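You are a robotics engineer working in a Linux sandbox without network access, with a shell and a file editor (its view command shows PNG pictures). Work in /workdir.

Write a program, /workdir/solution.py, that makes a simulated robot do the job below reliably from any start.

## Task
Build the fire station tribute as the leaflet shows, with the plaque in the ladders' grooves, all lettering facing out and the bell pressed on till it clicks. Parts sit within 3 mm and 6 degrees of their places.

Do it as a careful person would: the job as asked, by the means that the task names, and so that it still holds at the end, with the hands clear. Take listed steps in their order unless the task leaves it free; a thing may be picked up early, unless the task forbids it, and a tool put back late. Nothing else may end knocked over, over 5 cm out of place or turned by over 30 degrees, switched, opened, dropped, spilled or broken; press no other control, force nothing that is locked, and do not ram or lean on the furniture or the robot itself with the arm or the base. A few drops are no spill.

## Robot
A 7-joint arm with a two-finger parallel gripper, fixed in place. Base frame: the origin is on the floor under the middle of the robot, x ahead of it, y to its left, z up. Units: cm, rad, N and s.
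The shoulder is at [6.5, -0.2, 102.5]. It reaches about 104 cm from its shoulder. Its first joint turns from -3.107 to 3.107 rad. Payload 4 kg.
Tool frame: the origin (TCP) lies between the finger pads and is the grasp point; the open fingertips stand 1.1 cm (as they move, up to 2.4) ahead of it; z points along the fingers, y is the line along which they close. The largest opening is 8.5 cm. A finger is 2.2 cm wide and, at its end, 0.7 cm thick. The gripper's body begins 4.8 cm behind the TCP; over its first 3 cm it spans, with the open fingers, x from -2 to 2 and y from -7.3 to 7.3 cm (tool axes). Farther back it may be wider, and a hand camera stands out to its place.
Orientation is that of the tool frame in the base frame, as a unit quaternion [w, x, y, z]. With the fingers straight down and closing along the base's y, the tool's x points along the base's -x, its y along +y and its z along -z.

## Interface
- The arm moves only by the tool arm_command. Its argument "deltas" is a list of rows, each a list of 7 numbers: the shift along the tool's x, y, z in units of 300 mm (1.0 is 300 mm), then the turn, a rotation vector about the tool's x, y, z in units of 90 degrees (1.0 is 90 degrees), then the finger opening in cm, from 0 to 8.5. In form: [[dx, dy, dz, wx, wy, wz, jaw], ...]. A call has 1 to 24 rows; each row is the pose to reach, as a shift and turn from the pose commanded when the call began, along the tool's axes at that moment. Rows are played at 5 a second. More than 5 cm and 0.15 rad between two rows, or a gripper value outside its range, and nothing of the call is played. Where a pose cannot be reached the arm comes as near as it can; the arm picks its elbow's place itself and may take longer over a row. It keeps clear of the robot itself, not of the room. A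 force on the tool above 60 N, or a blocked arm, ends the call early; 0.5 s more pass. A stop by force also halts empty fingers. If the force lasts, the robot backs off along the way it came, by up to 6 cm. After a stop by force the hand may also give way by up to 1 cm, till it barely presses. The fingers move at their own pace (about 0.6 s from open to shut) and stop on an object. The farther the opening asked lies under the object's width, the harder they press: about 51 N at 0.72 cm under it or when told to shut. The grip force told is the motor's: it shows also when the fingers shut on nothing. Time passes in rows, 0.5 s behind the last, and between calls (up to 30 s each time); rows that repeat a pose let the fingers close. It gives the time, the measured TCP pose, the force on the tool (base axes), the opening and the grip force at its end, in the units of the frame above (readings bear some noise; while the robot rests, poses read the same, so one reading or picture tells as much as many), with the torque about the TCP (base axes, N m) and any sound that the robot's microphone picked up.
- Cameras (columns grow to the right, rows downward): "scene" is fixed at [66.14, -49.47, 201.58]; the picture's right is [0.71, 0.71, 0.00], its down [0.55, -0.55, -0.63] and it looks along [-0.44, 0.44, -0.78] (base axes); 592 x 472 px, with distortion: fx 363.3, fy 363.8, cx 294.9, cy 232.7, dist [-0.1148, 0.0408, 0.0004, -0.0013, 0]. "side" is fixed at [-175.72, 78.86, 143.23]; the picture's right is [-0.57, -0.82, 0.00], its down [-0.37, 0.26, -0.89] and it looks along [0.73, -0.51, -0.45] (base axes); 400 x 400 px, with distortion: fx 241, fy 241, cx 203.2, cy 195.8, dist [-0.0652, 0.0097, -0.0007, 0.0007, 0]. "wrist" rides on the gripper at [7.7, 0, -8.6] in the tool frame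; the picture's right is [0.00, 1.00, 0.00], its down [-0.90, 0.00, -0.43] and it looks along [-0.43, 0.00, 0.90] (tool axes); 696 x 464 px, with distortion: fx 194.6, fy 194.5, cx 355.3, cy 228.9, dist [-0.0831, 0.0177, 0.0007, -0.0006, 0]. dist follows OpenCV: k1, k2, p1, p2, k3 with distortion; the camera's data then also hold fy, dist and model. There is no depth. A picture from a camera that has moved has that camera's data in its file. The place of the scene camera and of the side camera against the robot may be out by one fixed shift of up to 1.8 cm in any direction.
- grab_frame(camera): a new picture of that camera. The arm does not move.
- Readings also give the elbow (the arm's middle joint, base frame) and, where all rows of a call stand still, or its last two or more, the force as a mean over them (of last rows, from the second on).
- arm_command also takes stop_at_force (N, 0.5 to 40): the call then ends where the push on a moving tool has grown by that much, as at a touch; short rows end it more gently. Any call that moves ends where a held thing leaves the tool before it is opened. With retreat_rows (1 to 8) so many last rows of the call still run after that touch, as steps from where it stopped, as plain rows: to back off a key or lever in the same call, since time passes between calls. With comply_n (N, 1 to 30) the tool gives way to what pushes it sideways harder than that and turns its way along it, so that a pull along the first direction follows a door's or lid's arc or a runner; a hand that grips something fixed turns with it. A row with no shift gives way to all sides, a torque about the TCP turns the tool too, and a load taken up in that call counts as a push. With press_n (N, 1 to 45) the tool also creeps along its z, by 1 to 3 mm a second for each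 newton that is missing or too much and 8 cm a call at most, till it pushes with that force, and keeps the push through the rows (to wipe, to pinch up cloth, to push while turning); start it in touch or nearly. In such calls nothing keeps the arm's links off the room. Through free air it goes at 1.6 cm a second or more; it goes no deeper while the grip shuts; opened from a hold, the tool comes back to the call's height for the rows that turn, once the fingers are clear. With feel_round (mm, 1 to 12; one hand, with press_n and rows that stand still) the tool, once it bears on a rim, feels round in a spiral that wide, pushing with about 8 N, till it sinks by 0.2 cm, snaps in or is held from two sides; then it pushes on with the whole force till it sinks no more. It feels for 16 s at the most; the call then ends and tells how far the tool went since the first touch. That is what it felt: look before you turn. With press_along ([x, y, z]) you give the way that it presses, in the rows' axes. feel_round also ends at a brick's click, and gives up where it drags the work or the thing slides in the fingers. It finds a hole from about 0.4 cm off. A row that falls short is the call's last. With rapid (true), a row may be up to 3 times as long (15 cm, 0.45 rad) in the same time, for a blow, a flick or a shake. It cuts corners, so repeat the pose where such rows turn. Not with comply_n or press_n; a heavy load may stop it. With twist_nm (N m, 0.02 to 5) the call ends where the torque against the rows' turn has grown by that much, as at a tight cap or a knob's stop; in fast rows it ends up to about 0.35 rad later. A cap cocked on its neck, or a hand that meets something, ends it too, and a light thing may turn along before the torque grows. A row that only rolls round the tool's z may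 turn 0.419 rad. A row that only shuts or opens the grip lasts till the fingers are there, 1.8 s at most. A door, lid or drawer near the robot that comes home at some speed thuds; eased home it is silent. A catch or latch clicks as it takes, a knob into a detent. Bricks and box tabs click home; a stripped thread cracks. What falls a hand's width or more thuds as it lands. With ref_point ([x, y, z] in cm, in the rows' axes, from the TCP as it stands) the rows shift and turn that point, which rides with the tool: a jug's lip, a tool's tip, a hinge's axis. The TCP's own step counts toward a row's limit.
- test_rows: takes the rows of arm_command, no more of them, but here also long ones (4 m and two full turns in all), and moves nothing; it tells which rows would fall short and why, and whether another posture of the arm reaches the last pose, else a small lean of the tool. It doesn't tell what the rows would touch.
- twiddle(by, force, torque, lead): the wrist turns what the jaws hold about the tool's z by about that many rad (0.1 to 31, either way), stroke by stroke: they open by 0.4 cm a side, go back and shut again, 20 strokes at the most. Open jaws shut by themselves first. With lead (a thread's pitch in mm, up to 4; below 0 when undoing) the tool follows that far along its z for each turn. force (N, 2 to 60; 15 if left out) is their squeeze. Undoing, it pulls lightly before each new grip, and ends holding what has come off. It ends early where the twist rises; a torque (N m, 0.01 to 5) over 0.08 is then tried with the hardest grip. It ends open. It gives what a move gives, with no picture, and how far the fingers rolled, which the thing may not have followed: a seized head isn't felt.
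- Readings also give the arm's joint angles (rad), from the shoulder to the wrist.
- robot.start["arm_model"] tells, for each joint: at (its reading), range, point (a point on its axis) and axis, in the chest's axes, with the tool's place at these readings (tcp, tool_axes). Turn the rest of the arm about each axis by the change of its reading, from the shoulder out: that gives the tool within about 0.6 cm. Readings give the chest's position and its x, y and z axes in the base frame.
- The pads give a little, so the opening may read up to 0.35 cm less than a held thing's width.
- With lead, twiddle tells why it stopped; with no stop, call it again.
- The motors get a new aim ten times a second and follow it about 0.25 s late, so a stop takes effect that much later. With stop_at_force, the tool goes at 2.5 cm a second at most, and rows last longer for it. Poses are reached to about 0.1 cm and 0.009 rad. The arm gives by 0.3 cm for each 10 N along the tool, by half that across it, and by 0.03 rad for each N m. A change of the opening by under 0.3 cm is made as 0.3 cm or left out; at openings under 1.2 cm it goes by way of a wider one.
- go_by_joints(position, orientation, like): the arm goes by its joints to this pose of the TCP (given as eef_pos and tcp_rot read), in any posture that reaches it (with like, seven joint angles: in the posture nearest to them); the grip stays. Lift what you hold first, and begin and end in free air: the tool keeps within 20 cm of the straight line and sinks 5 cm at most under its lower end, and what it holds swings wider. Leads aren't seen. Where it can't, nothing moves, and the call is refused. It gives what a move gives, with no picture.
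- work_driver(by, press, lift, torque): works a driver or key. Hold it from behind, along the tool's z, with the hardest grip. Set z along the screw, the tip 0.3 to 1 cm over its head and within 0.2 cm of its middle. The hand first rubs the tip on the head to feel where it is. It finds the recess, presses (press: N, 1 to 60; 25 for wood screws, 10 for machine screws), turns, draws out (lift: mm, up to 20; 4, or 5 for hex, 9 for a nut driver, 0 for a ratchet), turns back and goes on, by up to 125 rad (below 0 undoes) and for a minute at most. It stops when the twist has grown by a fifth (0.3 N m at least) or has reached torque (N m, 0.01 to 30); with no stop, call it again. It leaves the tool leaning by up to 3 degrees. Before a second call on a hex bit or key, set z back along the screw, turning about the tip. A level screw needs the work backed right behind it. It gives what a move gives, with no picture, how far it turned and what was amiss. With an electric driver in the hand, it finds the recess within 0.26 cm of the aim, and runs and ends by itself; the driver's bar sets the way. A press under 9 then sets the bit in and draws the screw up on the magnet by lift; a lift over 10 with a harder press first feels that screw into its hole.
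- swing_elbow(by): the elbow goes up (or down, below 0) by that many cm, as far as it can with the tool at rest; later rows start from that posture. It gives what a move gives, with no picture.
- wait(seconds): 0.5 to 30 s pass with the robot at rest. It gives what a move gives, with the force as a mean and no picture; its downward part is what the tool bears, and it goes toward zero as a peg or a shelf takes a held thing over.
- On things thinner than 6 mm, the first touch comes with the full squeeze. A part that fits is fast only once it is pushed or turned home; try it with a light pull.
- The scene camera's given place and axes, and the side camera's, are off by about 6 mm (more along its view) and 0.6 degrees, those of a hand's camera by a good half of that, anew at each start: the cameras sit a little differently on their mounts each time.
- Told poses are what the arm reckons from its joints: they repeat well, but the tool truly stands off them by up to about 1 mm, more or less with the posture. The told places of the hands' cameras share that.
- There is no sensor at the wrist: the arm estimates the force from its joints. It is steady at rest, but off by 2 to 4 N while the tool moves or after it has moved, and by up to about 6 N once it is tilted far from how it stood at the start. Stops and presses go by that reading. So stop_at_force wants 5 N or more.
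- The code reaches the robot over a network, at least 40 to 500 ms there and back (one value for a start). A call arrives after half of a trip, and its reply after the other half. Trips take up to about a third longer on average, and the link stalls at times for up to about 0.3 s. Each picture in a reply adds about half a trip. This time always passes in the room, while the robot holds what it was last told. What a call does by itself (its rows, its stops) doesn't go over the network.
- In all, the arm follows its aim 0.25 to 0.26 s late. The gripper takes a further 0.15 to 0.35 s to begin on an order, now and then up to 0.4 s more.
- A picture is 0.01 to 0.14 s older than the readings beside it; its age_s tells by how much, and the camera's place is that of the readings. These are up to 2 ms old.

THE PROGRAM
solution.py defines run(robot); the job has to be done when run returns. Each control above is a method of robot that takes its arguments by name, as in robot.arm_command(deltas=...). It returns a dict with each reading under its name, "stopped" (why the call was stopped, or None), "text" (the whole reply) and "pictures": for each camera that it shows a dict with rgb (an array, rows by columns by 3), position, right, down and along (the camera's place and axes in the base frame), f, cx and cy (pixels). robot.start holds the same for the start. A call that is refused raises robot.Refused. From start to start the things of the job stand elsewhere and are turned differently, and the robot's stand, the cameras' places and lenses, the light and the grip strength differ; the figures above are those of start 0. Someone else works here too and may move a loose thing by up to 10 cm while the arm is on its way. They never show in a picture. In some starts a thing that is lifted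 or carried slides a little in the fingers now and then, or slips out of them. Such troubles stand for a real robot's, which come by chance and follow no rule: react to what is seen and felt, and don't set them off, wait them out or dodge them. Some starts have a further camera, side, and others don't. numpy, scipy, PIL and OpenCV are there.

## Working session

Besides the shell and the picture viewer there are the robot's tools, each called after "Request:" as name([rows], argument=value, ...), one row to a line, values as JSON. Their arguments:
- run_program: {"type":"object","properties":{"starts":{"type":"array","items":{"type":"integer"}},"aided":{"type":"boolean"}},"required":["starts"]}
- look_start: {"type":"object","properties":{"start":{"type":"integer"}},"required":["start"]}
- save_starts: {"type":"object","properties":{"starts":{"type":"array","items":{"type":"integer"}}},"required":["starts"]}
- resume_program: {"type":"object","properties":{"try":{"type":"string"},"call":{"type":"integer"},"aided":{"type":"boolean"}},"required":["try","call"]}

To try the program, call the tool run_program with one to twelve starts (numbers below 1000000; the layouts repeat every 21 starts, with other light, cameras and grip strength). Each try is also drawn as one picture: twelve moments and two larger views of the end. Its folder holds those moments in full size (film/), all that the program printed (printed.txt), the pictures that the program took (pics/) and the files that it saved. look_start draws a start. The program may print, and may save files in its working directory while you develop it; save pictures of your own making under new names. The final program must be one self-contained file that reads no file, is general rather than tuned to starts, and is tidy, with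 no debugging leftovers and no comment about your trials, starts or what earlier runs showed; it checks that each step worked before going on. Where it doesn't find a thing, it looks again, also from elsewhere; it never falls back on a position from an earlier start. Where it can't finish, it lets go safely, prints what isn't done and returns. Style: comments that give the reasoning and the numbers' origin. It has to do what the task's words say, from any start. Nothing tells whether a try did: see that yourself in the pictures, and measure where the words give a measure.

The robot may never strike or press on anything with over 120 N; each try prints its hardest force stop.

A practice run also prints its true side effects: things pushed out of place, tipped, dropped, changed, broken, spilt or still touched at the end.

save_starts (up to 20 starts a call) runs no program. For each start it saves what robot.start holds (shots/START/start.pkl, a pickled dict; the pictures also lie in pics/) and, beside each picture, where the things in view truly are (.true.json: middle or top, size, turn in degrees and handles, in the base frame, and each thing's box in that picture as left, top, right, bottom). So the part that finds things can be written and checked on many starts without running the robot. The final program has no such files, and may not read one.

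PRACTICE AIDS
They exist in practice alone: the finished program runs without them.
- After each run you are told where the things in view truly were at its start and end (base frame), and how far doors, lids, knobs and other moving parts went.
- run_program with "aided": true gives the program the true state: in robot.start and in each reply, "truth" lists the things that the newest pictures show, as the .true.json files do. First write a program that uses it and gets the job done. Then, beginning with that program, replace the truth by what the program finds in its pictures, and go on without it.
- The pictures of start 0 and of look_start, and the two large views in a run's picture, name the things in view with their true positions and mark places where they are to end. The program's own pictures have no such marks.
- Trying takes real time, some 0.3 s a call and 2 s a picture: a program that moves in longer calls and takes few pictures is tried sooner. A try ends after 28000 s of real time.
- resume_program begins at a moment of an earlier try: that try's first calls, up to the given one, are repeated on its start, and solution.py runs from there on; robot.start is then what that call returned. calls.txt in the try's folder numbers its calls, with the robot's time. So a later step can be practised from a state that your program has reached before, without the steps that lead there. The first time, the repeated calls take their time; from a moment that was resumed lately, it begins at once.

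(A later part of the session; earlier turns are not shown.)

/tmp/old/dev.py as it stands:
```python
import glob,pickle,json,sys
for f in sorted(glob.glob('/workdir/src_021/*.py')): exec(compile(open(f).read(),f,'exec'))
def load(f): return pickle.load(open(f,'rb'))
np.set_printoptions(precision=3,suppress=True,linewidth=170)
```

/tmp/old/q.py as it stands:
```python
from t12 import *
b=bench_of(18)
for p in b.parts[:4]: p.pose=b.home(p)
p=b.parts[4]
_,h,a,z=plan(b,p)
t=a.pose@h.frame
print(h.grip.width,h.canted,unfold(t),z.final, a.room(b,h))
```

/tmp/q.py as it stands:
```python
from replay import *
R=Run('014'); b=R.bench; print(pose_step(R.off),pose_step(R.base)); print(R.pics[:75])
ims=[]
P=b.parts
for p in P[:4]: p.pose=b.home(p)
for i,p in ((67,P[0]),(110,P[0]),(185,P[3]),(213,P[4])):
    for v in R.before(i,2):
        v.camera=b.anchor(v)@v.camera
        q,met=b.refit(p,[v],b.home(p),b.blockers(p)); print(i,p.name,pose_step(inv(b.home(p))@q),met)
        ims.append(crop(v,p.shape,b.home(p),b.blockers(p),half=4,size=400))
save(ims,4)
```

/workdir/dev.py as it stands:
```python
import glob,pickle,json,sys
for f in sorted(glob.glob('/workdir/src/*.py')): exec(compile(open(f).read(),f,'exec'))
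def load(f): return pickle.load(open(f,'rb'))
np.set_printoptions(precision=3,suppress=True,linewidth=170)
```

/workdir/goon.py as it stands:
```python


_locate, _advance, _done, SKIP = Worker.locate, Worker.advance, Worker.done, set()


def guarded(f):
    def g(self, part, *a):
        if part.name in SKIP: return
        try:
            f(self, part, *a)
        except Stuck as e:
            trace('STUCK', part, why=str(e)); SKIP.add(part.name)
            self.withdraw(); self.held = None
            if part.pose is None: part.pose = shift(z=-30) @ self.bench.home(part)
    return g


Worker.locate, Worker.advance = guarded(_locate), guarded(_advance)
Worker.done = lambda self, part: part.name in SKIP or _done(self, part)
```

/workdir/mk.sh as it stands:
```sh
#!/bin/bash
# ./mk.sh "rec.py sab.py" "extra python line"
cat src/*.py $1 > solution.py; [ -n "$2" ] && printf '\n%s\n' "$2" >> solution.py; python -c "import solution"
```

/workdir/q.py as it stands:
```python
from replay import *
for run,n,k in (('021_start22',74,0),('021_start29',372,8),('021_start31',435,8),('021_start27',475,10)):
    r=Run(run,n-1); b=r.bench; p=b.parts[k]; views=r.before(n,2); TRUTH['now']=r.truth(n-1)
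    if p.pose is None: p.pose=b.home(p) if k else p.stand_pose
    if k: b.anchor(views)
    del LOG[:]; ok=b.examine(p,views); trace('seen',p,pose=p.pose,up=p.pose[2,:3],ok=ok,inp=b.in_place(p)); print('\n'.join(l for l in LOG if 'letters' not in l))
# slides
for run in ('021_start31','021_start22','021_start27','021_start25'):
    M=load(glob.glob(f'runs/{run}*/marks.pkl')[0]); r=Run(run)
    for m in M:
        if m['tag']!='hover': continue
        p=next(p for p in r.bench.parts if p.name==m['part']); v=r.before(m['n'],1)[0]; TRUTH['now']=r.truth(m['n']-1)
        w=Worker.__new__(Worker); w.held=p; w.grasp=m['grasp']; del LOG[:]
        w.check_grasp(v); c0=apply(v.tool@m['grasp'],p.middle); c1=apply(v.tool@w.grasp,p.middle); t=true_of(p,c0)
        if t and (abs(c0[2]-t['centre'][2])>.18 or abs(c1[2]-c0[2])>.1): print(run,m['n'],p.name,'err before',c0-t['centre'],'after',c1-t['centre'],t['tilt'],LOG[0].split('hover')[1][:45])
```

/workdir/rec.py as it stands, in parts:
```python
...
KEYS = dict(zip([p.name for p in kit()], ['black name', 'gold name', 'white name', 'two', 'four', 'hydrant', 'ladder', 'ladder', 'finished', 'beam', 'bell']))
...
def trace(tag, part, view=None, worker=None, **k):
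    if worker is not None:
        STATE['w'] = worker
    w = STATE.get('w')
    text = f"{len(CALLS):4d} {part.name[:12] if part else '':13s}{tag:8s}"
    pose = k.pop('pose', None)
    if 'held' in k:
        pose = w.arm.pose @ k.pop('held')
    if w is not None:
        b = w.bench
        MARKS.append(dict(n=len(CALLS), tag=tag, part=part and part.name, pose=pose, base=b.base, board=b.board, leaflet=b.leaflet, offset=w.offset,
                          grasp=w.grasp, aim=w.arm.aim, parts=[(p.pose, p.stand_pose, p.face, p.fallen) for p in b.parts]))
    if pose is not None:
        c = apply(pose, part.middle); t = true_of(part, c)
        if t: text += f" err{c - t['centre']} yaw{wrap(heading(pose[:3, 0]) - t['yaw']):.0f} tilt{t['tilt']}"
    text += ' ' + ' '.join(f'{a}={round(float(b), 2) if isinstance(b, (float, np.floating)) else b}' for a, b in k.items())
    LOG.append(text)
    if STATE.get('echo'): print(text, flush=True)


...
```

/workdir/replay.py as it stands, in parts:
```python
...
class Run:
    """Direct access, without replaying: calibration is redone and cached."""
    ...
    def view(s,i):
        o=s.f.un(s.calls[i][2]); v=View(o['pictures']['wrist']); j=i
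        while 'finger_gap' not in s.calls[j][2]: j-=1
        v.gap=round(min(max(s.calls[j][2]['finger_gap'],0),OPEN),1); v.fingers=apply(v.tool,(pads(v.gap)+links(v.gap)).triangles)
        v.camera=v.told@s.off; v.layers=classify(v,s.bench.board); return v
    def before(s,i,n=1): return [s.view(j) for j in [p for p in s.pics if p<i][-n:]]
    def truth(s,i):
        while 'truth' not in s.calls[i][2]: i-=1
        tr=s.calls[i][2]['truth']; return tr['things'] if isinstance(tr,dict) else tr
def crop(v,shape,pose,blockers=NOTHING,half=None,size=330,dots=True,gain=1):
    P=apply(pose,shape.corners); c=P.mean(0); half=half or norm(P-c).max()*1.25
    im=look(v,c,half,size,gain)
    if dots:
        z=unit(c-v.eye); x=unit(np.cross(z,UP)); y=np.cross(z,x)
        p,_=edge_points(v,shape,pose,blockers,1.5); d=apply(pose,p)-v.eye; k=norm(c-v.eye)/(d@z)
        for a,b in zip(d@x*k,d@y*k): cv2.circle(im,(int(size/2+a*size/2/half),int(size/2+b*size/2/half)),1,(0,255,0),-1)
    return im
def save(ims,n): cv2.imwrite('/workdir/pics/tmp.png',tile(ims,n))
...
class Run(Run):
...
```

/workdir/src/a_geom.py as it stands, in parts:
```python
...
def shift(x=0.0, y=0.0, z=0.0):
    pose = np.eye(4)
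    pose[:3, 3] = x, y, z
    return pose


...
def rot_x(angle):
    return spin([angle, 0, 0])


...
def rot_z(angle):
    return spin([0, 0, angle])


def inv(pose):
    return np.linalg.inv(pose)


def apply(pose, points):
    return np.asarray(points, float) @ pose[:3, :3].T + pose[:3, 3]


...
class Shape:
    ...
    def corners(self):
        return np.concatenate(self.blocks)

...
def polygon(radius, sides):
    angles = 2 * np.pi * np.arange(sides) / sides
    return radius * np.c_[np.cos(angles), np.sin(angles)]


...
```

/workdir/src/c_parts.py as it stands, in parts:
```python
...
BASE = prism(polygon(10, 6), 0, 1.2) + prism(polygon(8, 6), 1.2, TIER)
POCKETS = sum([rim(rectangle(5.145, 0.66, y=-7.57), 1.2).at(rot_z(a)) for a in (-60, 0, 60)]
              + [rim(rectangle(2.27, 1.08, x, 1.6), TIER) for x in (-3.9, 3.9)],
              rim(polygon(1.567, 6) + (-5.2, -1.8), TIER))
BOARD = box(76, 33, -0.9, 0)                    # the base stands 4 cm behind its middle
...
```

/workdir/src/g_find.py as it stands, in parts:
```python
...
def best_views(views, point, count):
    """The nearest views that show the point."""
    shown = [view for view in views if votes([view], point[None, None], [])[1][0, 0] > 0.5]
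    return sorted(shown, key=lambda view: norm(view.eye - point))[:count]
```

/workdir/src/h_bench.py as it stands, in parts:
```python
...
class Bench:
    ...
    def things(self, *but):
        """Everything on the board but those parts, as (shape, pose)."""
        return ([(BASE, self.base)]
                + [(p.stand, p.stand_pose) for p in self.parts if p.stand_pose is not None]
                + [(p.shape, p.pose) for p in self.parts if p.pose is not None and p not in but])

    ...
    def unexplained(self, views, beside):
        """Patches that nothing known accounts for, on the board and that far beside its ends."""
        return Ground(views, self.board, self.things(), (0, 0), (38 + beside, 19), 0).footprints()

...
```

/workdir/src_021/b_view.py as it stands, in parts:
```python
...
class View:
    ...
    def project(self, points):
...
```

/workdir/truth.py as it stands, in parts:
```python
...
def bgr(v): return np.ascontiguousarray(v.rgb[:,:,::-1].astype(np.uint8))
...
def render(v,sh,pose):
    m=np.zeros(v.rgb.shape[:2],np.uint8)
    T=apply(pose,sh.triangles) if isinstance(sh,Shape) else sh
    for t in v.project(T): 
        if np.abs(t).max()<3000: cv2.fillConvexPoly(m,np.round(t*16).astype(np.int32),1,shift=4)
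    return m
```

```bash
cd /workdir; sed -i "s/        pose = w.arm.pose @ k.pop('held')/        pose = view.tool @ k.pop('held')/" rec.py; sed -i '2,6d' q.py; python q.py | sed 's/  */ /g; s/\[ /[/g'
```

```text
021_start31 77 black name plate err before [0.05 0.03 0.24] after [0.06 0.04 -0.08] 0 err[0.05 0.03 0.24] yaw-0 tilt0 met=0.15 
021_start31 188 digit 2 err before [0.08 0.05 0.12] after [0.08 0.05 -0.04] 0 err[0.08 0.05 0.12] yaw-0 tilt0 met=0.37 
021_start22 110 black name plate err before [0.33 0.01 -0.18] after [0.33 0.01 -0.18] 8 err[0.33 0.01 -0.18] yaw179 tilt8 met=0
021_start22 117 black name plate err before [0.32 -0.02 0.11] after [0.32 -0.03 -0.14] 8 err[0.32 -0.02 0.11] yaw180 tilt8 met=0
021_start22 841 right ladder err before [-0.01 0.16 0.12] after [-0.03 0.15 -0.08] 0 err[-0.01 0.16 0.12] yaw-0 tilt0 met=0.
021_start22 897 plaque err before [-0.02 0.15 0.32] after [-0.02 0.15 0.32] 1 err[-0.02 0.15 0.32] yaw-0 tilt1 met=0.
021_start27 78 gold name plate err before [0. -0.12 0.21] after [-0.03 -0.08 -0.12] 0 err[0. -0.12 0.21] yaw0 tilt0 met=0.2
021_start27 426 beam err before [0.12 -0.1 0. ] after [0.09 -0.13 -0.19] 0 err[0.12 -0.1 0. ] yaw-0 tilt0 met=0.
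```

```bash
cd /workdir; ./mk.sh "rec.py goon.py"
```

```text
(no output)
```

Request:
run_program(starts=[22,27,31,39,24,36], aided=true)

```text
start 22: the program ran to its end; ended at 1433 s after 656 calls; force stops 0; side effects: none; picture: runs/023_start22/film.png
truly, at the start (base frame, cm): black name plate middle [30.3, 59.3, 76.4], turned -45.0 degrees; gold name plate middle [20.4, 49.4, 76.4], turned -45.0 degrees; white name plate middle [25.3, 54.3, 76.4], turned -45.0 degrees; gold number two block middle [21.1, 38.5, 75.6], turned -108.0 degrees; gold number four block middle [56.6, 16.0, 75.6], turned 31.0 degrees; grooved model ladder middle [61.4, 33.8, 79.7], turned -45.0 degrees; grooved model ladder middle [66.7, 28.5, 79.7], turned -45.0 degrees; finished plaque middle [57.8, 24.6, 78.6], turned -45.0 degrees; red top beam middle [38.6, 21.5, 75.9], turned 118.0 degrees; yellow model hydrant middle [27.9, 67.4, 77.6], turned -115.0 degrees; gold model bell middle [68.6, 24.0, 76.3], turned 28.0 degrees; blue project board middle [42.6, 39.8, 75.1], turned -45.0 degrees; large red hexagon base middle [45.5, 42.6, 76.4], turned -45.0 degrees
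truly, at the end (base frame, cm): black name plate middle [38.2, 44.6, 76.9], turned -105.0 degrees; gold name plate middle [40.1, 37.3, 76.9], turned -45.0 degrees; white name plate middle [47.4, 35.3, 76.9], turned 15.0 degrees; gold number two block middle [41.3, 40.8, 78.2], turned -45.0 degrees; gold number four block middle [43.6, 38.5, 78.2], turned -45.0 degrees; grooved model ladder middle [43.8, 46.6, 81.3], turned -45.0 degrees; grooved model ladder middle [49.4, 41.0, 81.3], turned 135.0 degrees; finished plaque middle [46.6, 43.8, 81.6], turned -45.0 degrees; red top beam middle [46.6, 43.8, 86.5], turned 135.0 degrees; yellow model hydrant middle [40.5, 45.2, 80.0], turned -163.0 degrees; gold model bell middle [46.6, 43.9, 88.3], turned -29.0 degrees; large red hexagon base middle [45.5, 42.6, 76.4], turned -45.0 degrees; blue project board middle [42.6, 39.8, 75.1], turned -45.0 degrees; leaflet middle [65.0, 62.1, 87.3], turned -52.0 degrees
The tribute is built.
cpu 138 {'lost': 1, 'dropped': 3, 'feel': 1, 'doubt': 1, 'plan': 17}

start 27: the program ran to its end; ended at 1589 s after 692 calls; force stops 0; side effects: none; picture: runs/023_start27/film.png
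truly, at the start (base frame, cm): black name plate middle [30.3, 52.2, 76.4], turned -45.0 degrees; gold name plate middle [20.4, 42.3, 76.4], turned -45.0 degrees; white name plate middle [25.3, 47.2, 76.4], turned -45.0 degrees; gold number two block middle [19.2, 54.1, 75.6], turned -128.0 degrees; gold number four block middle [32.9, 45.2, 75.6], turned -144.0 degrees; grooved model ladder middle [61.4, 26.7, 79.7], turned -45.0 degrees; grooved model ladder middle [66.7, 21.4, 79.7], turned -45.0 degrees; finished plaque middle [57.8, 17.5, 78.6], turned -45.0 degrees; red top beam middle [52.4, 9.3, 75.9], turned -105.0 degrees; yellow model hydrant middle [15.8, 48.6, 77.6], turned -177.0 degrees; gold model bell middle [62.4, 11.2, 76.3], turned 57.0 degrees; large red hexagon base middle [45.5, 35.6, 76.4], turned -45.0 degrees; blue project board middle [42.6, 32.7, 75.1], turned -45.0 degrees
truly, at the end (base frame, cm): black name plate middle [44.9, 21.3, 75.1], turned 123.0 degrees; gold name plate middle [40.1, 30.2, 76.9], turned -45.0 degrees; white name plate middle [47.4, 28.3, 76.9], turned 15.0 degrees; gold number two block middle [41.4, 33.7, 78.2], turned -44.0 degrees; gold number four block middle [43.7, 31.4, 78.2], turned -45.0 degrees; grooved model ladder middle [43.9, 39.5, 81.3], turned -45.0 degrees; grooved model ladder middle [49.4, 33.9, 81.3], turned 135.0 degrees; finished plaque middle [46.6, 36.6, 81.6], turned -45.0 degrees; red top beam middle [46.7, 36.7, 86.5], turned 135.0 degrees; yellow model hydrant middle [40.5, 38.1, 80.0], turned -161.0 degrees; gold model bell middle [46.7, 36.7, 88.3], turned 99.0 degrees; large red hexagon base middle [45.5, 35.6, 76.4], turned -45.0 degrees; blue project board middle [42.6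, 32.7, 75.1], turned -45.0 degrees; leaflet middle [67.5, 50.4, 87.3], turned -49.0 degrees
truly, parts that move: brown kit box inner wall turns from 90 (shut) to 0 (open) degrees: -0 at the start, -0 to -0 on the way, -0 at the end; brown kit box left front ear turns from 90 (shut) to 0 (open) degrees: -0 at the start, -0 to -0 on the way, -0 at the end
The tribute is built.
cpu 221 {'STUCK': 1, 'lost': 3, 'dropped': 2, 'gauge': 1, 'missed': 1, 'moved': 2, 'square': 3, 'plan': 24}

start 31: the program ran to its end; ended at 1358 s after 622 calls; force stops 0; side effects: none; picture: runs/023_start31/film.png
truly, at the start (base frame, cm): black name plate middle [33.8, 62.8, 76.4], turned -45.0 degrees; gold name plate middle [23.9, 52.9, 76.4], turned -45.0 degrees; white name plate middle [28.8, 57.8, 76.4], turned -45.0 degrees; gold number two block middle [30.0, 61.0, 75.6], turned -122.0 degrees; gold number four block middle [47.4, 25.2, 75.6], turned -134.0 degrees; grooved model ladder middle [64.9, 37.3, 79.7], turned -45.0 degrees; grooved model ladder middle [70.2, 32.0, 79.7], turned -45.0 degrees; finished plaque middle [61.4, 28.2, 78.6], turned -45.0 degrees; red top beam middle [58.0, 32.7, 75.9], turned -137.0 degrees; yellow model hydrant middle [39.0, 65.2, 77.6], turned -60.0 degrees; gold model bell middle [42.7, 32.4, 76.3], turned -47.0 degrees
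truly, at the end (base frame, cm): black name plate middle [41.7, 48.2, 76.9], turned -104.0 degrees; gold name plate middle [43.7, 40.8, 76.9], turned -45.0 degrees; white name plate middle [50.9, 38.8, 76.9], turned 16.0 degrees; gold number two block middle [44.9, 44.4, 78.2], turned -45.0 degrees; gold number four block middle [47.2, 42.1, 78.2], turned -45.0 degrees; grooved model ladder middle [47.4, 50.1, 81.3], turned -45.0 degrees; grooved model ladder middle [52.9, 44.6, 81.3], turned 135.0 degrees; finished plaque middle [50.1, 47.3, 81.6], turned -45.0 degrees; red top beam middle [50.2, 47.3, 86.5], turned 135.0 degrees; yellow model hydrant middle [44.0, 48.5, 80.0], turned -42.0 degrees; gold model bell middle [50.2, 47.3, 88.3], turned -24.0 degrees; large red hexagon base middle [49.0, 46.2, 76.4], turned -45.0 degrees; blue project board middle [46.2, 43.4, 75.1], turned -45.0 degrees; leaflet middle [69.1, 61.7, 87.3], turned -45.0 degrees
The tribute is built.
cpu 125 {'lost': 1, 'dropped': 3, 'doubt': 1, 'square': 3, 'plan': 17}

start 39: the program ran to its end; ended at 927 s after 416 calls; force stops 0; side effects: none; picture: runs/023_start39/film.png
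truly, at the start (base frame, cm): black name plate middle [33.8, 62.8, 76.4], turned -45.0 degrees; gold name plate middle [23.9, 52.9, 76.4], turned -45.0 degrees; white name plate middle [28.8, 57.8, 76.4], turned -45.0 degrees; gold number two block middle [27.3, 70.1, 75.6], turned 81.0 degrees; grooved model ladder middle [64.9, 37.3, 79.7], turned -45.0 degrees; grooved model ladder middle [70.2, 32.0, 79.7], turned -45.0 degrees; finished plaque middle [61.4, 28.2, 78.6], turned -45.0 degrees; red top beam middle [37.3, 31.6, 75.9], turned 106.0 degrees; yellow model hydrant middle [14.8, 53.9, 77.6], turned 157.0 degrees; gold model bell middle [65.2, 22.8, 76.3], turned -68.0 degrees; blue project board middle [46.2, 43.4, 75.1], turned -45.0 degrees
truly, at the end (base frame, cm): black name plate middle [41.6, 48.1, 76.9], turned -105.0 degrees; gold name plate middle [43.6, 40.8, 76.9], turned -45.0 degrees; white name plate middle [51.0, 38.9, 76.9], turned 15.0 degrees; gold number two block middle [44.9, 44.3, 78.2], turned -45.0 degrees; gold number four block middle [47.2, 42.0, 78.2], turned -45.0 degrees; grooved model ladder middle [47.4, 50.1, 81.3], turned -45.0 degrees; grooved model ladder middle [52.9, 44.5, 81.3], turned 135.0 degrees; finished plaque middle [50.1, 47.3, 81.6], turned -45.0 degrees; red top beam middle [50.2, 47.4, 86.5], turned 135.0 degrees; yellow model hydrant middle [44.2, 48.6, 80.0], turned 72.0 degrees; gold model bell middle [50.2, 47.4, 88.3], turned -82.0 degrees; large red hexagon base middle [49.0, 46.2, 76.4], turned -45.0 degrees; blue project board middle [46.2, 43.4, 75.1], turned -45.0 degrees; leaflet middle [71.4, 59.5, 87.3], turned -48.0 degrees
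truly, parts that move: brown kit box inner wall turns from 90 (shut) to 0 (open) degrees: -0 at the start, -0 to -0 on the way, -0 at the end
The tribute is built.
cpu 76 {'doubt': 1, 'plan': 12}

start 24: the program ran to its end; ended at 2227 s after 816 calls; force stops 0; side effects: none; picture: runs/023_start24/film.png
truly, at the start (base frame, cm): black name plate middle [40.9, 62.8, 76.4], turned -45.0 degrees; gold name plate middle [31.0, 52.9, 76.4], turned -45.0 degrees; white name plate middle [35.9, 57.8, 76.4], turned -45.0 degrees; gold number two block middle [33.5, 54.9, 75.6], turned -123.0 degrees; gold number four block middle [38.6, 33.9, 75.4], turned -22.0 degrees; grooved model ladder middle [72.0, 37.3, 79.7], turned -45.0 degrees; grooved model ladder middle [77.3, 32.0, 79.7], turned -45.0 degrees; finished plaque middle [68.4, 28.2, 78.6], turned -45.0 degrees; red top beam middle [73.3, 19.7, 75.9], turned -102.0 degrees; yellow model hydrant middle [45.6, 54.4, 77.6], turned 9.0 degrees; gold model bell middle [52.7, 22.9, 76.3], turned -83.0 degrees; blue project board middle [53.2, 43.4, 75.1], turned -45.0 degrees; large red hexagon base middle [56.1, 46.2, 76.4], turned -45.0 degrees
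truly, at the end (base frame, cm): black name plate middle [48.7, 48.1, 76.9], turned -105.0 degrees; gold name plate middle [50.7, 40.7, 76.9], turned -45.0 degrees; white name plate middle [58.0, 38.9, 76.9], turned 15.0 degrees; gold number two block middle [51.9, 44.3, 78.2], turned -45.0 degrees; gold number four block middle [54.2, 42.0, 78.2], turned -45.0 degrees; grooved model ladder middle [54.4, 50.1, 81.3], turned -45.0 degrees; grooved model ladder middle [59.9, 44.5, 81.3], turned 135.0 degrees; finished plaque middle [57.2, 47.3, 81.6], turned -45.0 degrees; red top beam middle [57.2, 47.3, 86.5], turned 135.0 degrees; yellow model hydrant middle [51.0, 48.5, 80.0], turned -42.0 degrees; gold model bell middle [57.2, 47.3, 88.3], turned -101.0 degrees; large red hexagon base middle [56.0, 46.2, 76.4], turned -45.0 degrees; blue project board middle [53.2, 43.4, 75.1], turned -45.0 degrees; leaflet middle [77.9, 60.8, 87.3], turned -40.0 degrees
truly, parts that move: brown kit box left front ear turns from 90 (shut) to 0 (open) degrees: -0 at the start, -0 to -0 on the way, -0 at the end
The tribute is built.
cpu 382 {'lost': 7, 'dropped': 1, 'feel': 1, 'missed': 2, 'doubt': 1, 'square': 2, 'plan': 19}

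start 36: the program ran to its end; ended at 852 s after 410 calls; force stops 0; side effects: none; picture: runs/023_start36/film.png
truly, at the start (base frame, cm): black name plate middle [30.3, 66.3, 76.4], turned -45.0 degrees; gold name plate middle [20.4, 56.4, 76.4], turned -45.0 degrees; white name plate middle [25.3, 61.4, 76.4], turned -45.0 degrees; gold number two block middle [27.7, 54.0, 75.6], turned 32.0 degrees; gold number four block middle [74.0, 38.5, 75.6], turned 92.0 degrees; grooved model ladder middle [61.4, 40.9, 79.7], turned -45.0 degrees; grooved model ladder middle [66.7, 35.6, 79.7], turned -45.0 degrees; finished plaque middle [57.8, 31.7, 78.6], turned -45.0 degrees; red top beam middle [39.7, 33.5, 75.9], turned 108.0 degrees; yellow model hydrant middle [30.0, 73.4, 77.6], turned 78.0 degrees; gold model bell middle [57.6, 20.0, 76.3], turned -78.0 degrees; blue project board middle [42.6, 46.9, 75.1], turned -45.0 degrees; large red hexagon base middle [45.5, 49.7, 76.4], turned -45.0 degrees
truly, at the end (base frame, cm): black name plate middle [38.1, 51.7, 76.9], turned -105.0 degrees; gold name plate middle [40.1, 44.3, 76.9], turned -45.0 degrees; white name plate middle [47.4, 42.4, 76.9], turned 15.0 degrees; gold number two block middle [41.4, 47.9, 78.2], turned -45.0 degrees; gold number four block middle [43.7, 45.6, 78.2], turned -45.0 degrees; grooved model ladder middle [43.8, 53.6, 81.3], turned -45.0 degrees; grooved model ladder middle [49.4, 48.1, 81.3], turned 135.0 degrees; finished plaque middle [46.7, 50.9, 81.6], turned -45.0 degrees; red top beam middle [46.6, 50.9, 86.5], turned 135.0 degrees; yellow model hydrant middle [40.6, 52.1, 80.0], turned 79.0 degrees; gold model bell middle [46.6, 50.9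, 88.3], turned -82.0 degrees; large red hexagon base middle [45.5, 49.7, 76.4], turned -45.0 degrees; blue project board middle [42.6, 46.9, 75.1], turned -45.0 degrees; leaflet middle [61.6, 71.1, 87.3], turned -48.0 degrees
The tribute is built.
cpu 94 {'lost': 1, 'plan': 12}
```

```bash
cd /workdir; cat > lg.sh <<'EOF'
#!/bin/bash
# lg.sh run [from-regex] [exclude] : compact log, without the routine lines
grep -v '^ *File\|^    [a-z~^ -]' runs/$1*/log.txt | sed -n "/${2:-start}/,\$p" | grep -v -e letters -e anchor -e ' press ' -e ' eased ' -e 'done=True' -e 'match .*merit=0\.[0-6]' -e 'examine.*met=0\.[5-9]' ${3:+-e "$3"} | sed 's/  */ /g; s/\[ /[/g; s/ name p\w*//; s/np.int64//g; s/-0\.\([] ]\)/0\1/g; s/0\.\([] ]\)/0\1/g; s/\([^0-9]\)0\./\1./g' | cut -c1-${W:-140}
EOF
./lg.sh 023_start27 'black name p examine' | sed -n '1,/STUCK/p'
```

```text
 42 black seen err[.04 -.1 -.01] yaw0 tilt0 off=[0 0 1.] done=False
 42 black plan w=5 tip=[0 -.85 1.6 ] lean=[0, 0] to=final up=[0 0 1.]
 46 black before err[.06 -.07 -.01] yaw0 tilt0 met=.55 w=5 kind=grip lean=.43
 49 black grip gap=5.0 width=5
 50 event heard=None stopped=stopped in row 5: the held thing left the tool; the commanded pose is guard=None
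 50 black dropped z=5.28
 71 black match err[-20.42 -12.57 -.86] yaw1 tilt0 score=.45 met=.4 shade=.66 merit=.71 up=[.09 -.24 .97]
 71 black match err[.05 .07 -.38] yaw-180 tilt0 score=.47 met=.58 shade=.51 merit=.87 up=[-.01 -.15 .99]
 75 black upright upright=.8 inverted=.32
 75 black seen err[.06 -.06 -.01] yaw0 tilt0 off=[0 0 1.] done=False
 75 black plan w=5 tip=[0 -.85 1.6 ] lean=[0, 0] to=final up=[0 0 1.]
 80 black before err[.08 -.05 -.01] yaw0 tilt0 met=.57 w=5 kind=grip lean=.13
 83 black grip gap=5.0 width=5
 87 black hover err[.1 -.09 -.02] yaw0 tilt0 met=.28 slide=.47 sunk=.33 d=[.01 -.47 -.04]
 94 black hover err[.07 -.03 .03] yaw0 tilt0 met=.28 slide=.47 sunk=.33 d=[0 -.4 .02]
 101 black lower height=-.02 stopped=True off=[-.03 -.01 -.02 .19 0 .15]
 103 black gauge err[.04 .02 0 ] yaw1 tilt0 d=[-.02 .09 0 0 0 .48]
 105 black grip gap=5.0 width=5
 110 black hover err[.09 -.08 .03] yaw1 tilt0 met=.35 slide=.05 sunk=.34 d=[0 -.85 .25]
 117 black hover err[.05 -.08 .25] yaw-0 tilt0 met=.07 slide=.31 sunk=.4 d=[.01 -.13 0 ]
 122 event heard=thud stopped=stopped in row 9: the held thing left the tool; the commanded pose is guard=None
 122 black dropped z=10.73
 149 black examine met=.32 shade=.81
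 149 black seen err[-38.79 22.01 -.25] yaw12 tilt90 off=[-.01 .41 .91] done=False
 149 black plan w=5 tip=[0 -.13 1.36] lean=[16, 8] to=slot up=[0 0 1.]
 154 black before err[-38.86 21.94 -.21] yaw12 tilt90 met=.25 w=5 kind=grip lean=16.24
 160 black examine met=.35 shade=.82
 160 black seen err[-38.77 22.03 -.3 ] yaw12 tilt90 off=[-.01 .42 .91] done=False
 160 black plan w=5 tip=[0 0 1.35] lean=[25, 0] to=slot up=[0 0 1.]
 164 black before err[-38.83 22.06 -.3 ] yaw11 tilt90 met=.12 w=5 kind=grip lean=24.48
 164 square joints=[46.93 75.8 -74.48 82.68 49.1 81.99 103.82]
 172 black examine met=.37 shade=.85
 172 black seen err[-38.79 21.97 .07] yaw12 tilt90 off=[-.01 .51 .86] done=False
 172 black plan w=5 tip=[0 .01 2.35] lean=[23, 8] to=slot up=[0 0 1.]
 177 black before err[-38.72 22.02 .03] yaw12 tilt90 met=.25 w=5 kind=grip lean=23.08
 183 black examine met=.36 shade=.83
 183 black seen err[-38.89 21.99 .07] yaw12 tilt90 off=[-.01 .55 .84] done=False
 183 black plan w=5.1 tip=[-.02 -.18 1.16] lean=[0, 0] to=board up=[-.01 .55 .84]
 188 black before err[-38.79 22.11 .03] yaw12 tilt90 met=.38 w=5.1 kind=pinch lean=.1
 191 black grip gap=.0 width=5.1
 191 black missed stopped=None
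 217 black examine met=.23 shade=.6
 217 black lost lost=['black name plate']
 237 black match err[-35.07 18.35 .33] yaw12 tilt90 score=.54 met=.42 shade=.45 merit=.72 up=[0 -.32 -.95]
 242 black examine met=.44 shade=.25
 242 black seen err[-35.16 18.38 .24] yaw12 tilt90 off=[0 .53 .85] done=False
 242 black plan w=5 tip=[0 0 1.1] lean=[32, 0] to=slot up=[0 0 1.]
 246 black before err[-35.1 18.44 .24] yaw13 tilt90 met=.1 w=5 kind=grip lean=31.99
 246 square joints=[42.8 72.19 -64.57 81.19 36.73 82.22 117.28]
 254 black examine met=.4 shade=.73
 254 black seen err[-35.27 18.41 .18] yaw12 tilt90 off=[-.01 .54 .84] done=False
 254 black plan w=5 tip=[0 -.25 1.38] lean=[18, 15] to=slot up=[0 0 1.]
 259 black before err[-35.11 18.58 .07] yaw13 tilt90 met=.23 w=5 kind=grip lean=17.9
 265 black examine met=.39 shade=.74
 265 black seen err[-35.35 18.5 .13] yaw12 tilt90 off=[-.01 .54 .84] done=False
 265 black plan w=5 tip=[0 -.31 1.14] lean=[18, 15] to=slot up=[0 0 1.]
 269 black before err[-35.2 18.6 .16] yaw12 tilt90 met=.27 w=5 kind=grip lean=17.89
 275 black examine met=.36 shade=.74
 275 black seen err[-35.44 18.54 .11] yaw12 tilt90 off=[0 .55 .84] done=False
 275 black plan w=5.1 tip=[.01 -.42 1.63] lean=[10, 10] to=board up=[0 .55 .84]
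 279 black before err[-35.52 18.46 .12] yaw12 tilt90 met=.29 w=5.1 kind=pinch lean=9.94
 285 black examine met=.39 shade=.73
 285 black seen err[-35.45 18.61 .13] yaw13 tilt90 off=[-.01 .54 .84] done=False
 285 black plan w=5 tip=[0 0 2.35] lean=[33, 0] to=slot up=[0 0 1.]
 289 black before err[-35.4 18.68 .13] yaw12 tilt90 met=.12 w=5 kind=grip lean=32.8
 289 square joints=[48.7 65.37 -49.39 79.81 23.78 77.81 127.6 ]
 297 black examine met=.38 shade=.74
 297 black seen err[-35.57 18.72 .12] yaw13 tilt90 off=[-.01 .54 .84] done=False
 297 black plan w=5 tip=[0 -.84 2.35] lean=[25, 8] to=slot up=[0 0 1.]
 302 black before err[-35.46 18.84 .02] yaw13 tilt90 met=.23 w=5 kind=grip lean=24.9
 308 black examine met=.38 shade=.76
 308 black seen err[-35.61 18.78 .15] yaw13 tilt90 off=[-.01 .54 .84] done=False
 308 black plan w=5 tip=[0 .82 2.1 ] lean=[25, 8] to=slot up=[0 0 1.]
 313 black before err[-35.48 18.9 .06] yaw13 tilt90 met=.23 w=5 kind=grip lean=24.51
 319 black examine met=.38 shade=.74
 319 black seen err[-35.72 18.86 .1 ] yaw12 tilt90 off=[-.01 .55 .84] done=False
 319 black plan w=5.09 tip=[-.05 -.75 2.44] lean=[0, 0] to=board up=[-.01 .55 .84]
 324 black before err[-35.55 19.03 .04] yaw12 tilt90 met=.29 w=5.09 kind=pinch lean=.17
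 330 black examine met=.4 shade=.77
 330 black seen err[-35.81 18.92 .16] yaw12 tilt90 off=[-.01 .54 .84] done=False
 330 black STUCK why=found no way to take the black name plate
```

```bash
cd /workdir; sed -n '/^  87/,/^ 149/p' runs/023_start27/log.txt | grep -e anchor -e match | sed 's/  */ /g' | cut -c1-150; cat > q.py <<'EOF'
from replay import *
r=Run('023_start27',149); b=r.bench; p=b.parts[0]
ims=[crop(v,p.shape,p.pose,size=320,half=8) for v in r.before(149,2)]
t=[t for i in r.pics if 125<i<146 for t in r.truth(i) if 'black' in t['name']][0]; print(t, apply(inv(b.board),t['centre']), apply(inv(b.board),p.centre))
views=r.before(146,9)
pose=shift(*t['centre'])@rot_z(t['yaw'])@rot_x(90)@shift(z=-1.5)
for v in best_views(views,np.array(t['centre']),2): ims.append(crop(v,p.shape,pose,size=320,half=8))
p.pose=None
print([(round(len(q)*.04,1),q.mean(0)) for q in b.unexplained(views,1)])
v=r.before(87,1)[0]; ims.append(crop(v,BASE+POCKETS,b.base,size=320))
v=r.before(110,1)[0]; ims.append(crop(v,BASE+POCKETS,b.base,size=320))
v=best_views(views,np.array(t['centre']),1)[0]
ims+=[cv2.resize((v.layers[1]*255).clip(0,255).astype(np.uint8),(320,214)), cv2.resize(bgr(v),(320,214))]
save(ims,4)
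EOF
python q.py
```

```text
 87 anchor met=[0.37] d=[-0.02 -0.05 0.02 0.06]
 91 anchor met=[0.78] d=[ 0.42 -0.02 -0. 0.35]
 94 anchor met=[0.37] d=[-0.05 0.07 0.02 0.02]
 98 anchor met=[0.78] d=[ 0.41 -0.02 0. 0.31]
 110 anchor met=[0.37] d=[-0.04 0.05 0.01 -0. ]
 114 anchor met=[0.78] d=[ 0.41 -0.01 0. 0.31]
 117 anchor met=[0.37] d=[-0.04 0.06 0.02 -0.06]
 121 anchor met=[0.77] d=[ 0.42 -0.01 -0. 0.31]
 143 anchor met=[0.7 0.65] d=[ 0.01 -0.02 -0.05 -0.04 0.03 0.08 0.04 -0.15]
 143 black name p match err[-38.85 21.89 0.37] yaw12 tilt90 score=0.47 met=0.41 shade=0.48 merit=0.69 up=[ 0.03 -0.23 -0.97]
 143 black name p match err[21.87 0.53 1.79] yaw4 tilt90 score=0.51 met=0.34 shade=0.15 merit=0.57 up=[0. 0. 1.]
 143 right ladder match err[ 0.21 0. -0. ] yaw-1 tilt0 score=0.27 met=0.44 shade=0.54 merit=0.66 up=[ 0. -0. 1.]
 143 black name p match err[-6.27 16.17 1.58] yaw132 tilt90 score=0.02 met=0.4 shade=0.0 merit=0.4 up=[ 0. -0.25 0.97]
 143 black name p match err[-14.24 31.09 1.12] yaw10 tilt90 score=0.5 met=0.46 shade=0.03 merit=0.67 up=[0. 0.3 0.96]
{'name': 'black name plate', 'centre': [44.9, 21.3, 75.1], 'size': [5.0, 0.5, 3.0], 'yaw': 123.0, 'tilt': 90, 'foot_top_z': [74.9, 75.4]} [ 9.54 -6.53  0.2 ] [-33.51 -18.17  -0.04]
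[(4.2, array([-33.16, -18.78]))]
```

View /workdir/pics/tmp.png

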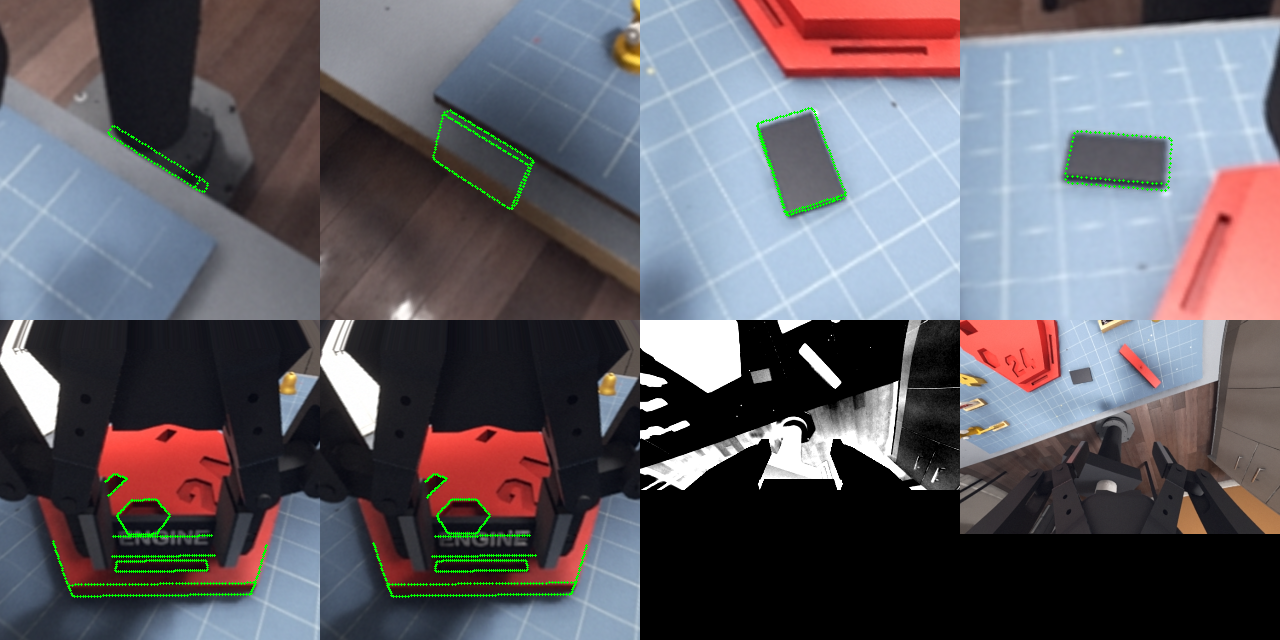

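```bash
cd /workdir; cat > t17.py <<'EOF'
# tones of flat black parts against those of the bare board (with shadows)
from replay import *
def tones(view,board):
    height,width=view.rgb.shape[:2]
    seen=view.layers[0]>.5
    rays = view.rays(np.mgrid[:height, :width][::-1].reshape(2, -1).T) @ board[:3, :3]
    eye = apply(inv(board), view.eye)
    ground = (eye + rays * eye[2] / np.maximum(-rays[:, 2:], 1e-3)).reshape(height, width, 3)
    on_board = (np.abs(ground[..., :2]) < BOARD.corners.max(0)[:2] - 0.3).all(2)
    red, green, blue = np.log(cv2.GaussianBlur(view.rgb, (0, 0), 0.6) + 8).transpose(2, 0, 1)
    T = np.array([red - blue, green - (red + blue) / 2, (red + green + blue) / 3])
    samples = T[:, on_board & seen]
    bare = samples[:, samples[0] < np.percentile(samples[0], 20) + 0.15]
    return T-np.median(bare,1)[:,None,None], on_board&seen, np.median(bare,1)
for run,n,key in (('023_start27',146,'black'),('021_start22',156,'black'),('021_start22',190,'black'),('021_start22',934,'finished')):
    r=Run(run,n); b=r.bench
    t=[t for i in r.pics if n-25<i<n for t in r.truth(i) if key in t['name']][-1]
    views=r.before(n,9); c=np.array(t['centre'])+[0,0,.25]
    for v in best_views(views,c,4):
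        T,ok,bare=tones(v,b.board); px=v.project(c+np.c_[polygon(.7,12),np.zeros(12)]).round().astype(int)
        m=np.zeros(ok.shape,np.uint8)
        for s,p in b.things(): m|=render(v,s,p)
        for px2 in [v.project(c)]: cv2.circle(m,tuple(px2.round().astype(int)),60,1,-1)
        free=ok&(cv2.dilate(m,np.ones((15,15)))==0); dark=free&(T[2]<-.3)
        print(run,'part',np.median(T[:,px[:,1],px[:,0]],1),'cov',np.median(v.layers[1][px[:,1],px[:,0]]).round(2),'board',bare,'shadow',dark.sum(),np.percentile(T[0][dark],[50,90]) if dark.sum() else '',np.percentile(T[2][dark],[10]) if dark.sum() else '')
EOF
python t17.py
```

```text
021_start22 part [ 0.26 -0.01  0.12] cov 1.0 board [-0.23  0.03  5.17] shadow 7536 [-0.06 -0.02] [-0.65]
021_start22 part [ 0.27 -0.02 -0.05] cov 1.0 board [-0.24  0.03  5.06] shadow 62 [-0.06 -0.03] [-0.34]
021_start22 part [ 0.29 -0.01  0.08] cov 1.0 board [-0.26  0.03  5.1 ] shadow 6842 [-0.04  0.01] [-0.76]
021_start22 part [ 0.27 -0.02 -0.02] cov 1.0 board [-0.23  0.03  5.09] shadow 17 [-0.07 -0.07] [-0.34]
021_start22 part [ 0.26 -0.02  0.06] cov 1.0 board [-0.23  0.03  5.12] shadow 1301 [-0.06 -0.04] [-0.41]
021_start22 part [ 0.27 -0.02  0.07] cov 1.0 board [-0.24  0.03  5.14] shadow 56 [-0.06 -0.04] [-0.33]
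021_start22 part [ 0.26 -0.01 -0.  ] cov 1.0 board [-0.22  0.03  5.23] shadow 9013 [-0.08 -0.05] [-0.64]
021_start22 part [ 0.3  -0.01  0.15] cov 1.0 board [-0.26  0.03  5.07] shadow 7389 [-0.04  0.01] [-0.74]
021_start22 part [ 0.11 -0.06 -0.87] cov 0.68 board [-0.23  0.03  5.06] shadow 993 [-0.06 -0.03] [-0.59]
021_start22 part [ 0.03 -0.07 -1.12] cov 1.0 board [-0.22  0.03  5.15] shadow 0  
021_start22 part [ 0.07 -0.06 -0.94] cov 0.84 board [-0.23  0.03  5.12] shadow 91 [-0.02  0.24] [-0.37]
021_start22 part [ 0.   -0.08 -1.05] cov 1.0 board [-0.23  0.03  5.1 ] shadow 1975 [-0.08 -0.06] [-0.39]
```

```bash
cd /workdir; ./lg.sh 023_start24 start ' grip \| before \| hover\|upright\|lower.*height=-\?0\.[01]' | grep -v 'seen.*done=False' | head -70
```

```text
 18 start met=.62
 38 black match err[-9.9 -9.89 -.07] yaw-180 tilt0 score=.8 met=.74 shade=.0 merit=1.06 up=[0 0 1.]
 38 gold match err[0 .01 -.07] yaw-180 tilt0 score=.8 met=.74 shade=.84 merit=1.22 up=[0 0 1.]
 38 white match err[-4.9 -4.89 -.07] yaw-180 tilt0 score=.8 met=.74 shade=.19 merit=1.09 up=[0 0 1.]
 38 digit 4 match err[-8.64 19.45 .13] yaw68 tilt38 score=.69 met=.39 shade=.69 merit=.8 up=[0 0 1.]
 38 black match err[-4.93 -4.92 -.07] yaw0 tilt0 score=.76 met=.66 shade=.02 merit=.97 up=[0 0 1.]
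 38 gold match err[4.97 4.98 -.07] yaw0 tilt0 score=.76 met=.66 shade=.11 merit=.99 up=[0 0 1.]
 38 white match err[.07 .08 -.07] yaw0 tilt0 score=.76 met=.66 shade=.57 merit=1.08 up=[0 0 1.]
 38 black match err[.01 .01 -.07] yaw0 tilt0 score=.65 met=.54 shade=.54 merit=.9 up=[0 0 1.]
 38 gold match err[9.91 9.91 -.07] yaw0 tilt0 score=.65 met=.54 shade=.12 merit=.82 up=[0 0 1.]
 38 white match err[5.01 5.01 -.07] yaw0 tilt0 score=.65 met=.54 shade=.11 merit=.82 up=[0 0 1.]
 38 digit 2 match err[.07 0 -.07] yaw-0 tilt0 score=.83 met=.67 shade=.6 merit=1.12 up=[0 0 1.]
 38 digit 4 match err[-5.11 20.8 .13] yaw104 tilt38 score=.77 met=.35 shade=.59 merit=.77 up=[0 0 1.]
 38 hydrant match err[-.13 .26 -.02] yaw-121 tilt0 score=.86 met=.51 shade=.81 merit=1.01 up=[0 0 1.]
 38 bell match err[.12 .01 -.09] yaw-34 tilt0 score=.89 met=.46 shade=.91 merit=1.0 up=[0 0 1.]
 38 left ladder match err[-.01 .05 -.06] yaw-2 tilt0 score=.41 met=.48 shade=.72 merit=.79 up=[0 0 1.]
 38 right ladder match err[-.01 .05 -.06] yaw-2 tilt0 score=.41 met=.48 shade=.72 merit=.79 up=[0 0 1.]
 38 plaque match err[.09 -.05 -.07] yaw0 tilt0 score=.66 met=.47 shade=.74 merit=.88 up=[0 0 1.]
 38 left ladder match err[.05 .07 -.06] yaw-1 tilt0 score=.4 met=.46 shade=.67 merit=.75 up=[0 0 1.]
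 38 right ladder match err[.05 .07 -.06] yaw-1 tilt0 score=.4 met=.46 shade=.67 merit=.75 up=[0 0 1.]
 38 beam match err[.01 -.04 -.07] yaw180 tilt0 score=.8 met=.65 shade=.9 merit=1.15 up=[0 0 1.]
 38 digit 4 match err[.09 .07 -.09] yaw2 tilt38 score=.75 met=.52 shade=.99 merit=1.01 up=[.24 .52 .82]
 42 black plan w=5 tip=[0 -.85 1.85] lean=[0, 0] to=final up=[0 0 1.]
 66 gold plan w=5 tip=[0 -.85 1.6 ] lean=[0, 0] to=final up=[0 0 1.]
 90 white plan w=5 tip=[0 -.85 1.6 ] lean=[0, 0] to=final up=[0 0 1.]
 125 digit 2 plan w=3.4 tip=[0 0 .6] lean=[0, 0] to=final up=[0 0 1.]
 150 digit 4 plan w=2.5 tip=[0 -.68 .85] lean=[29, 8] to=board up=[0 0 1.]
 169 digit 4 plan w=3.4 tip=[.42 0 .6 ] lean=[0, 0] to=final up=[0 0 1.]
 182 digit 4 lower height=.32 stopped=True off=[0 .01 .32 -.19 .03 -.05]
 186 digit 4 lower height=.34 stopped=True off=[.02 .01 .34 .17 .05 .17]
 190 digit 4 lower height=.34 stopped=True off=[.02 .08 .34 .17 .05 -.2 ]
 191 event heard=None stopped=stopped in row 2: it sank and bears again, or is held from two sides; guard=None
 191 digit 4 feel height=.03 off=[-.01 -.02 .05 .72 -.09 -.3 ]
 202 hydrant plan w=2.44 tip=[0 0 3.45] lean=[0, 0] to=final up=[0 0 1.]
 226 hydrant doubt err[.1 .2 -.02] yaw-117 tilt0 off=[0 .01 0 0 0 -114.09]
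 235 left ladder plan w=2.2 tip=[0 .17 6.01] lean=[8, 8] to=final up=[0 0 1.]
 244 event heard=None stopped=stopped in row 7: the held thing left the tool; the commanded pose is guard=None
 244 left ladder dropped z=16.21
 265 left ladder match err[-51.74 22.41 -.52] yaw-105 tilt90 score=.7 met=.33 shade=.9 merit=.79 up=[-.93 -.36 -.09]
 296 left ladder examine met=.32 shade=.43
 296 left ladder lost lost=['left ladder']
 315 left ladder match err[-51.83 22.29 -.59] yaw-101 tilt90 score=.6 met=.38 shade=.88 merit=.8 up=[-.96 -.26 -.05]
 321 left ladder examine met=.43 shade=.77
 321 left ladder plan w=1 tip=[-.55 0 8.8 ] lean=[23, 23] to=board up=[-.92 .4 0 ]
 330 left ladder examine met=.33 shade=.49
 330 left ladder lost lost=['left ladder']
 349 left ladder match err[-56.32 28.05 2.75] yaw-174 tilt90 score=.64 met=.48 shade=.92 merit=.92 up=[-.39 -.25 -.88]
 355 left ladder examine met=.29 shade=.5
 355 left ladder lost lost=['left ladder']
 375 left ladder match err[-51.21 22.4 .58] yaw-140 tilt90 score=.62 met=.43 shade=.8 merit=.84 up=[-.85 -.36 -.37]
 380 left ladder examine met=.34 shade=.63
 380 left ladder lost lost=['left ladder']
 399 left ladder match err[-55.53 26.46 .43] yaw-130 tilt90 score=.69 met=.49 shade=.96 merit=.96 up=[-.91 -.32 -.25]
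 405 left ladder examine met=.4 shade=.44
 405 left ladder plan w=1 tip=[.32 0 5.48] lean=[60, 45] to=board up=[0 0 1.]
 413 left ladder missed stopped=None
 415 square joints=[18.22 96.77 -82.39 91.1 48.01 38.67 45.78]
 440 left ladder examine met=.45 shade=.73
 440 left ladder plan w=1 tip=[-.05 0 .79] lean=[28, 28] to=board up=[-.92 .4 0 ]
 447 left ladder missed stopped=None
 468 left ladder match err[-51.19 21.58 -.55] yaw-93 tilt90 score=.7 met=.52 shade=.86 merit=.97 up=[-.94 -.33 -.06]
 473 left ladder examine met=.32 shade=.42
 473 left ladder lost lost=['left ladder']
 492 left ladder match err[-49.74 21.28 3.27] yaw-175 tilt90 score=.57 met=.43 shade=.84 merit=.82 up=[.19 -.23 -.95]
 498 left ladder examine met=.1 shade=.73
 498 left ladder lost lost=['left ladder']
 517 left ladder match err[-50.23 20.46 -.79] yaw-87 tilt90 score=.67 met=.38 shade=.76 merit=.8 up=[-.96 -.26 -.02]
 522 left ladder examine met=.34 shade=.18
 522 left ladder lost lost=['left ladder']
 541 left ladder match err[.19 .17 -.07] yaw-0 tilt90 score=.26 met=.48 shade=.67 merit=.71 up=[0 -1. 0]
```

```bash
cd /workdir; sed -i "s/'black'/'black name'/g; s/,('021_start22',156.*:/,):/" t17.py; python t17.py; cat > q.py <<'EOF'
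from replay import *
r=Run('023_start24',265); b=r.bench; p=b.parts[6]
views=r.before(265,9)
TT={(t['name'],tuple(t['centre'])):t for i in r.pics if 245<i<265 for t in r.truth(i)}
for t in TT.values():
    if 'ladder' in t['name'] or not any(k in t['name'] for k in KEYS.values()): print(t['name'],apply(inv(b.board),t['centre']).round(1),t['size'],t['tilt'])
t=[t for t in TT.values() if 'ladder' in t['name'] and t['tilt']>40][0]
pose=shift(*t['centre'])@rot_z(t['yaw'])@rot_x(90)@shift(z=-4.8)
ims=[crop(v,p.shape,pose,size=320,half=9,dots=False) for v in best_views(views,np.array(t['centre']),4)]
ims+=[crop(v,p.shape,r.m['pose'],size=320,half=14) for v in best_views(views,r.m['pose'][:3,3],4)]
p.pose=None
for k in (1,9): print([(round(len(q)*.04,1),q.mean(0).round(1)) for q in b.unexplained(views,k)])
save(ims,4)
EOF
python q.py
```

```text
023_start27 part [ 0.19 -0.05 -0.55] cov 0.6 board [-0.25  0.    5.26] shadow 289 [-0.08 -0.07] [-0.46]
023_start27 part [ 0.2  -0.05 -0.59] cov 0.65 board [-0.26  0.    5.22] shadow 7430 [-0.05  0.12] [-0.82]
023_start27 part [ 0.15 -0.06 -0.84] cov 0.59 board [-0.25  0.    5.28] shadow 143 [-0.06  0.  ] [-0.42]
023_start27 part [ 0.15 -0.06 -0.8 ] cov 0.49 board [-0.24  0.    5.3 ] shadow 9155 [-0.09 -0.07] [-0.61]
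grooved model ladder [13.2  2.   0.6] [2.2, 1.0, 9.6] 90
grooved model ladder [25.   8.9  4.9] [2.2, 1.0, 9.6] 0
blue project board [-0.1 -0.   0.3] [76.0, 33.0, 2.3] 0
large red hexagon base [-0.1  3.9  1.6] [20.0, 17.3, 3.0] 0
small red hexagon [-55.  13.  -0.] [5.4, 4.7, 1.7] 0
black packet [-54.5  22.1   0.1] [7.0, 5.0, 1.8] 0
white tub [-50.6  30.5   0.3] [3.0, 3.0, 2.2] 0
leaflet [ 5.1 29.7 12.5] [42.0, 19.3, 26.5] 0
[(7.9, array([-33.8, -18.7]))]
[(14.3, array([-38. , -18.7]))]
```

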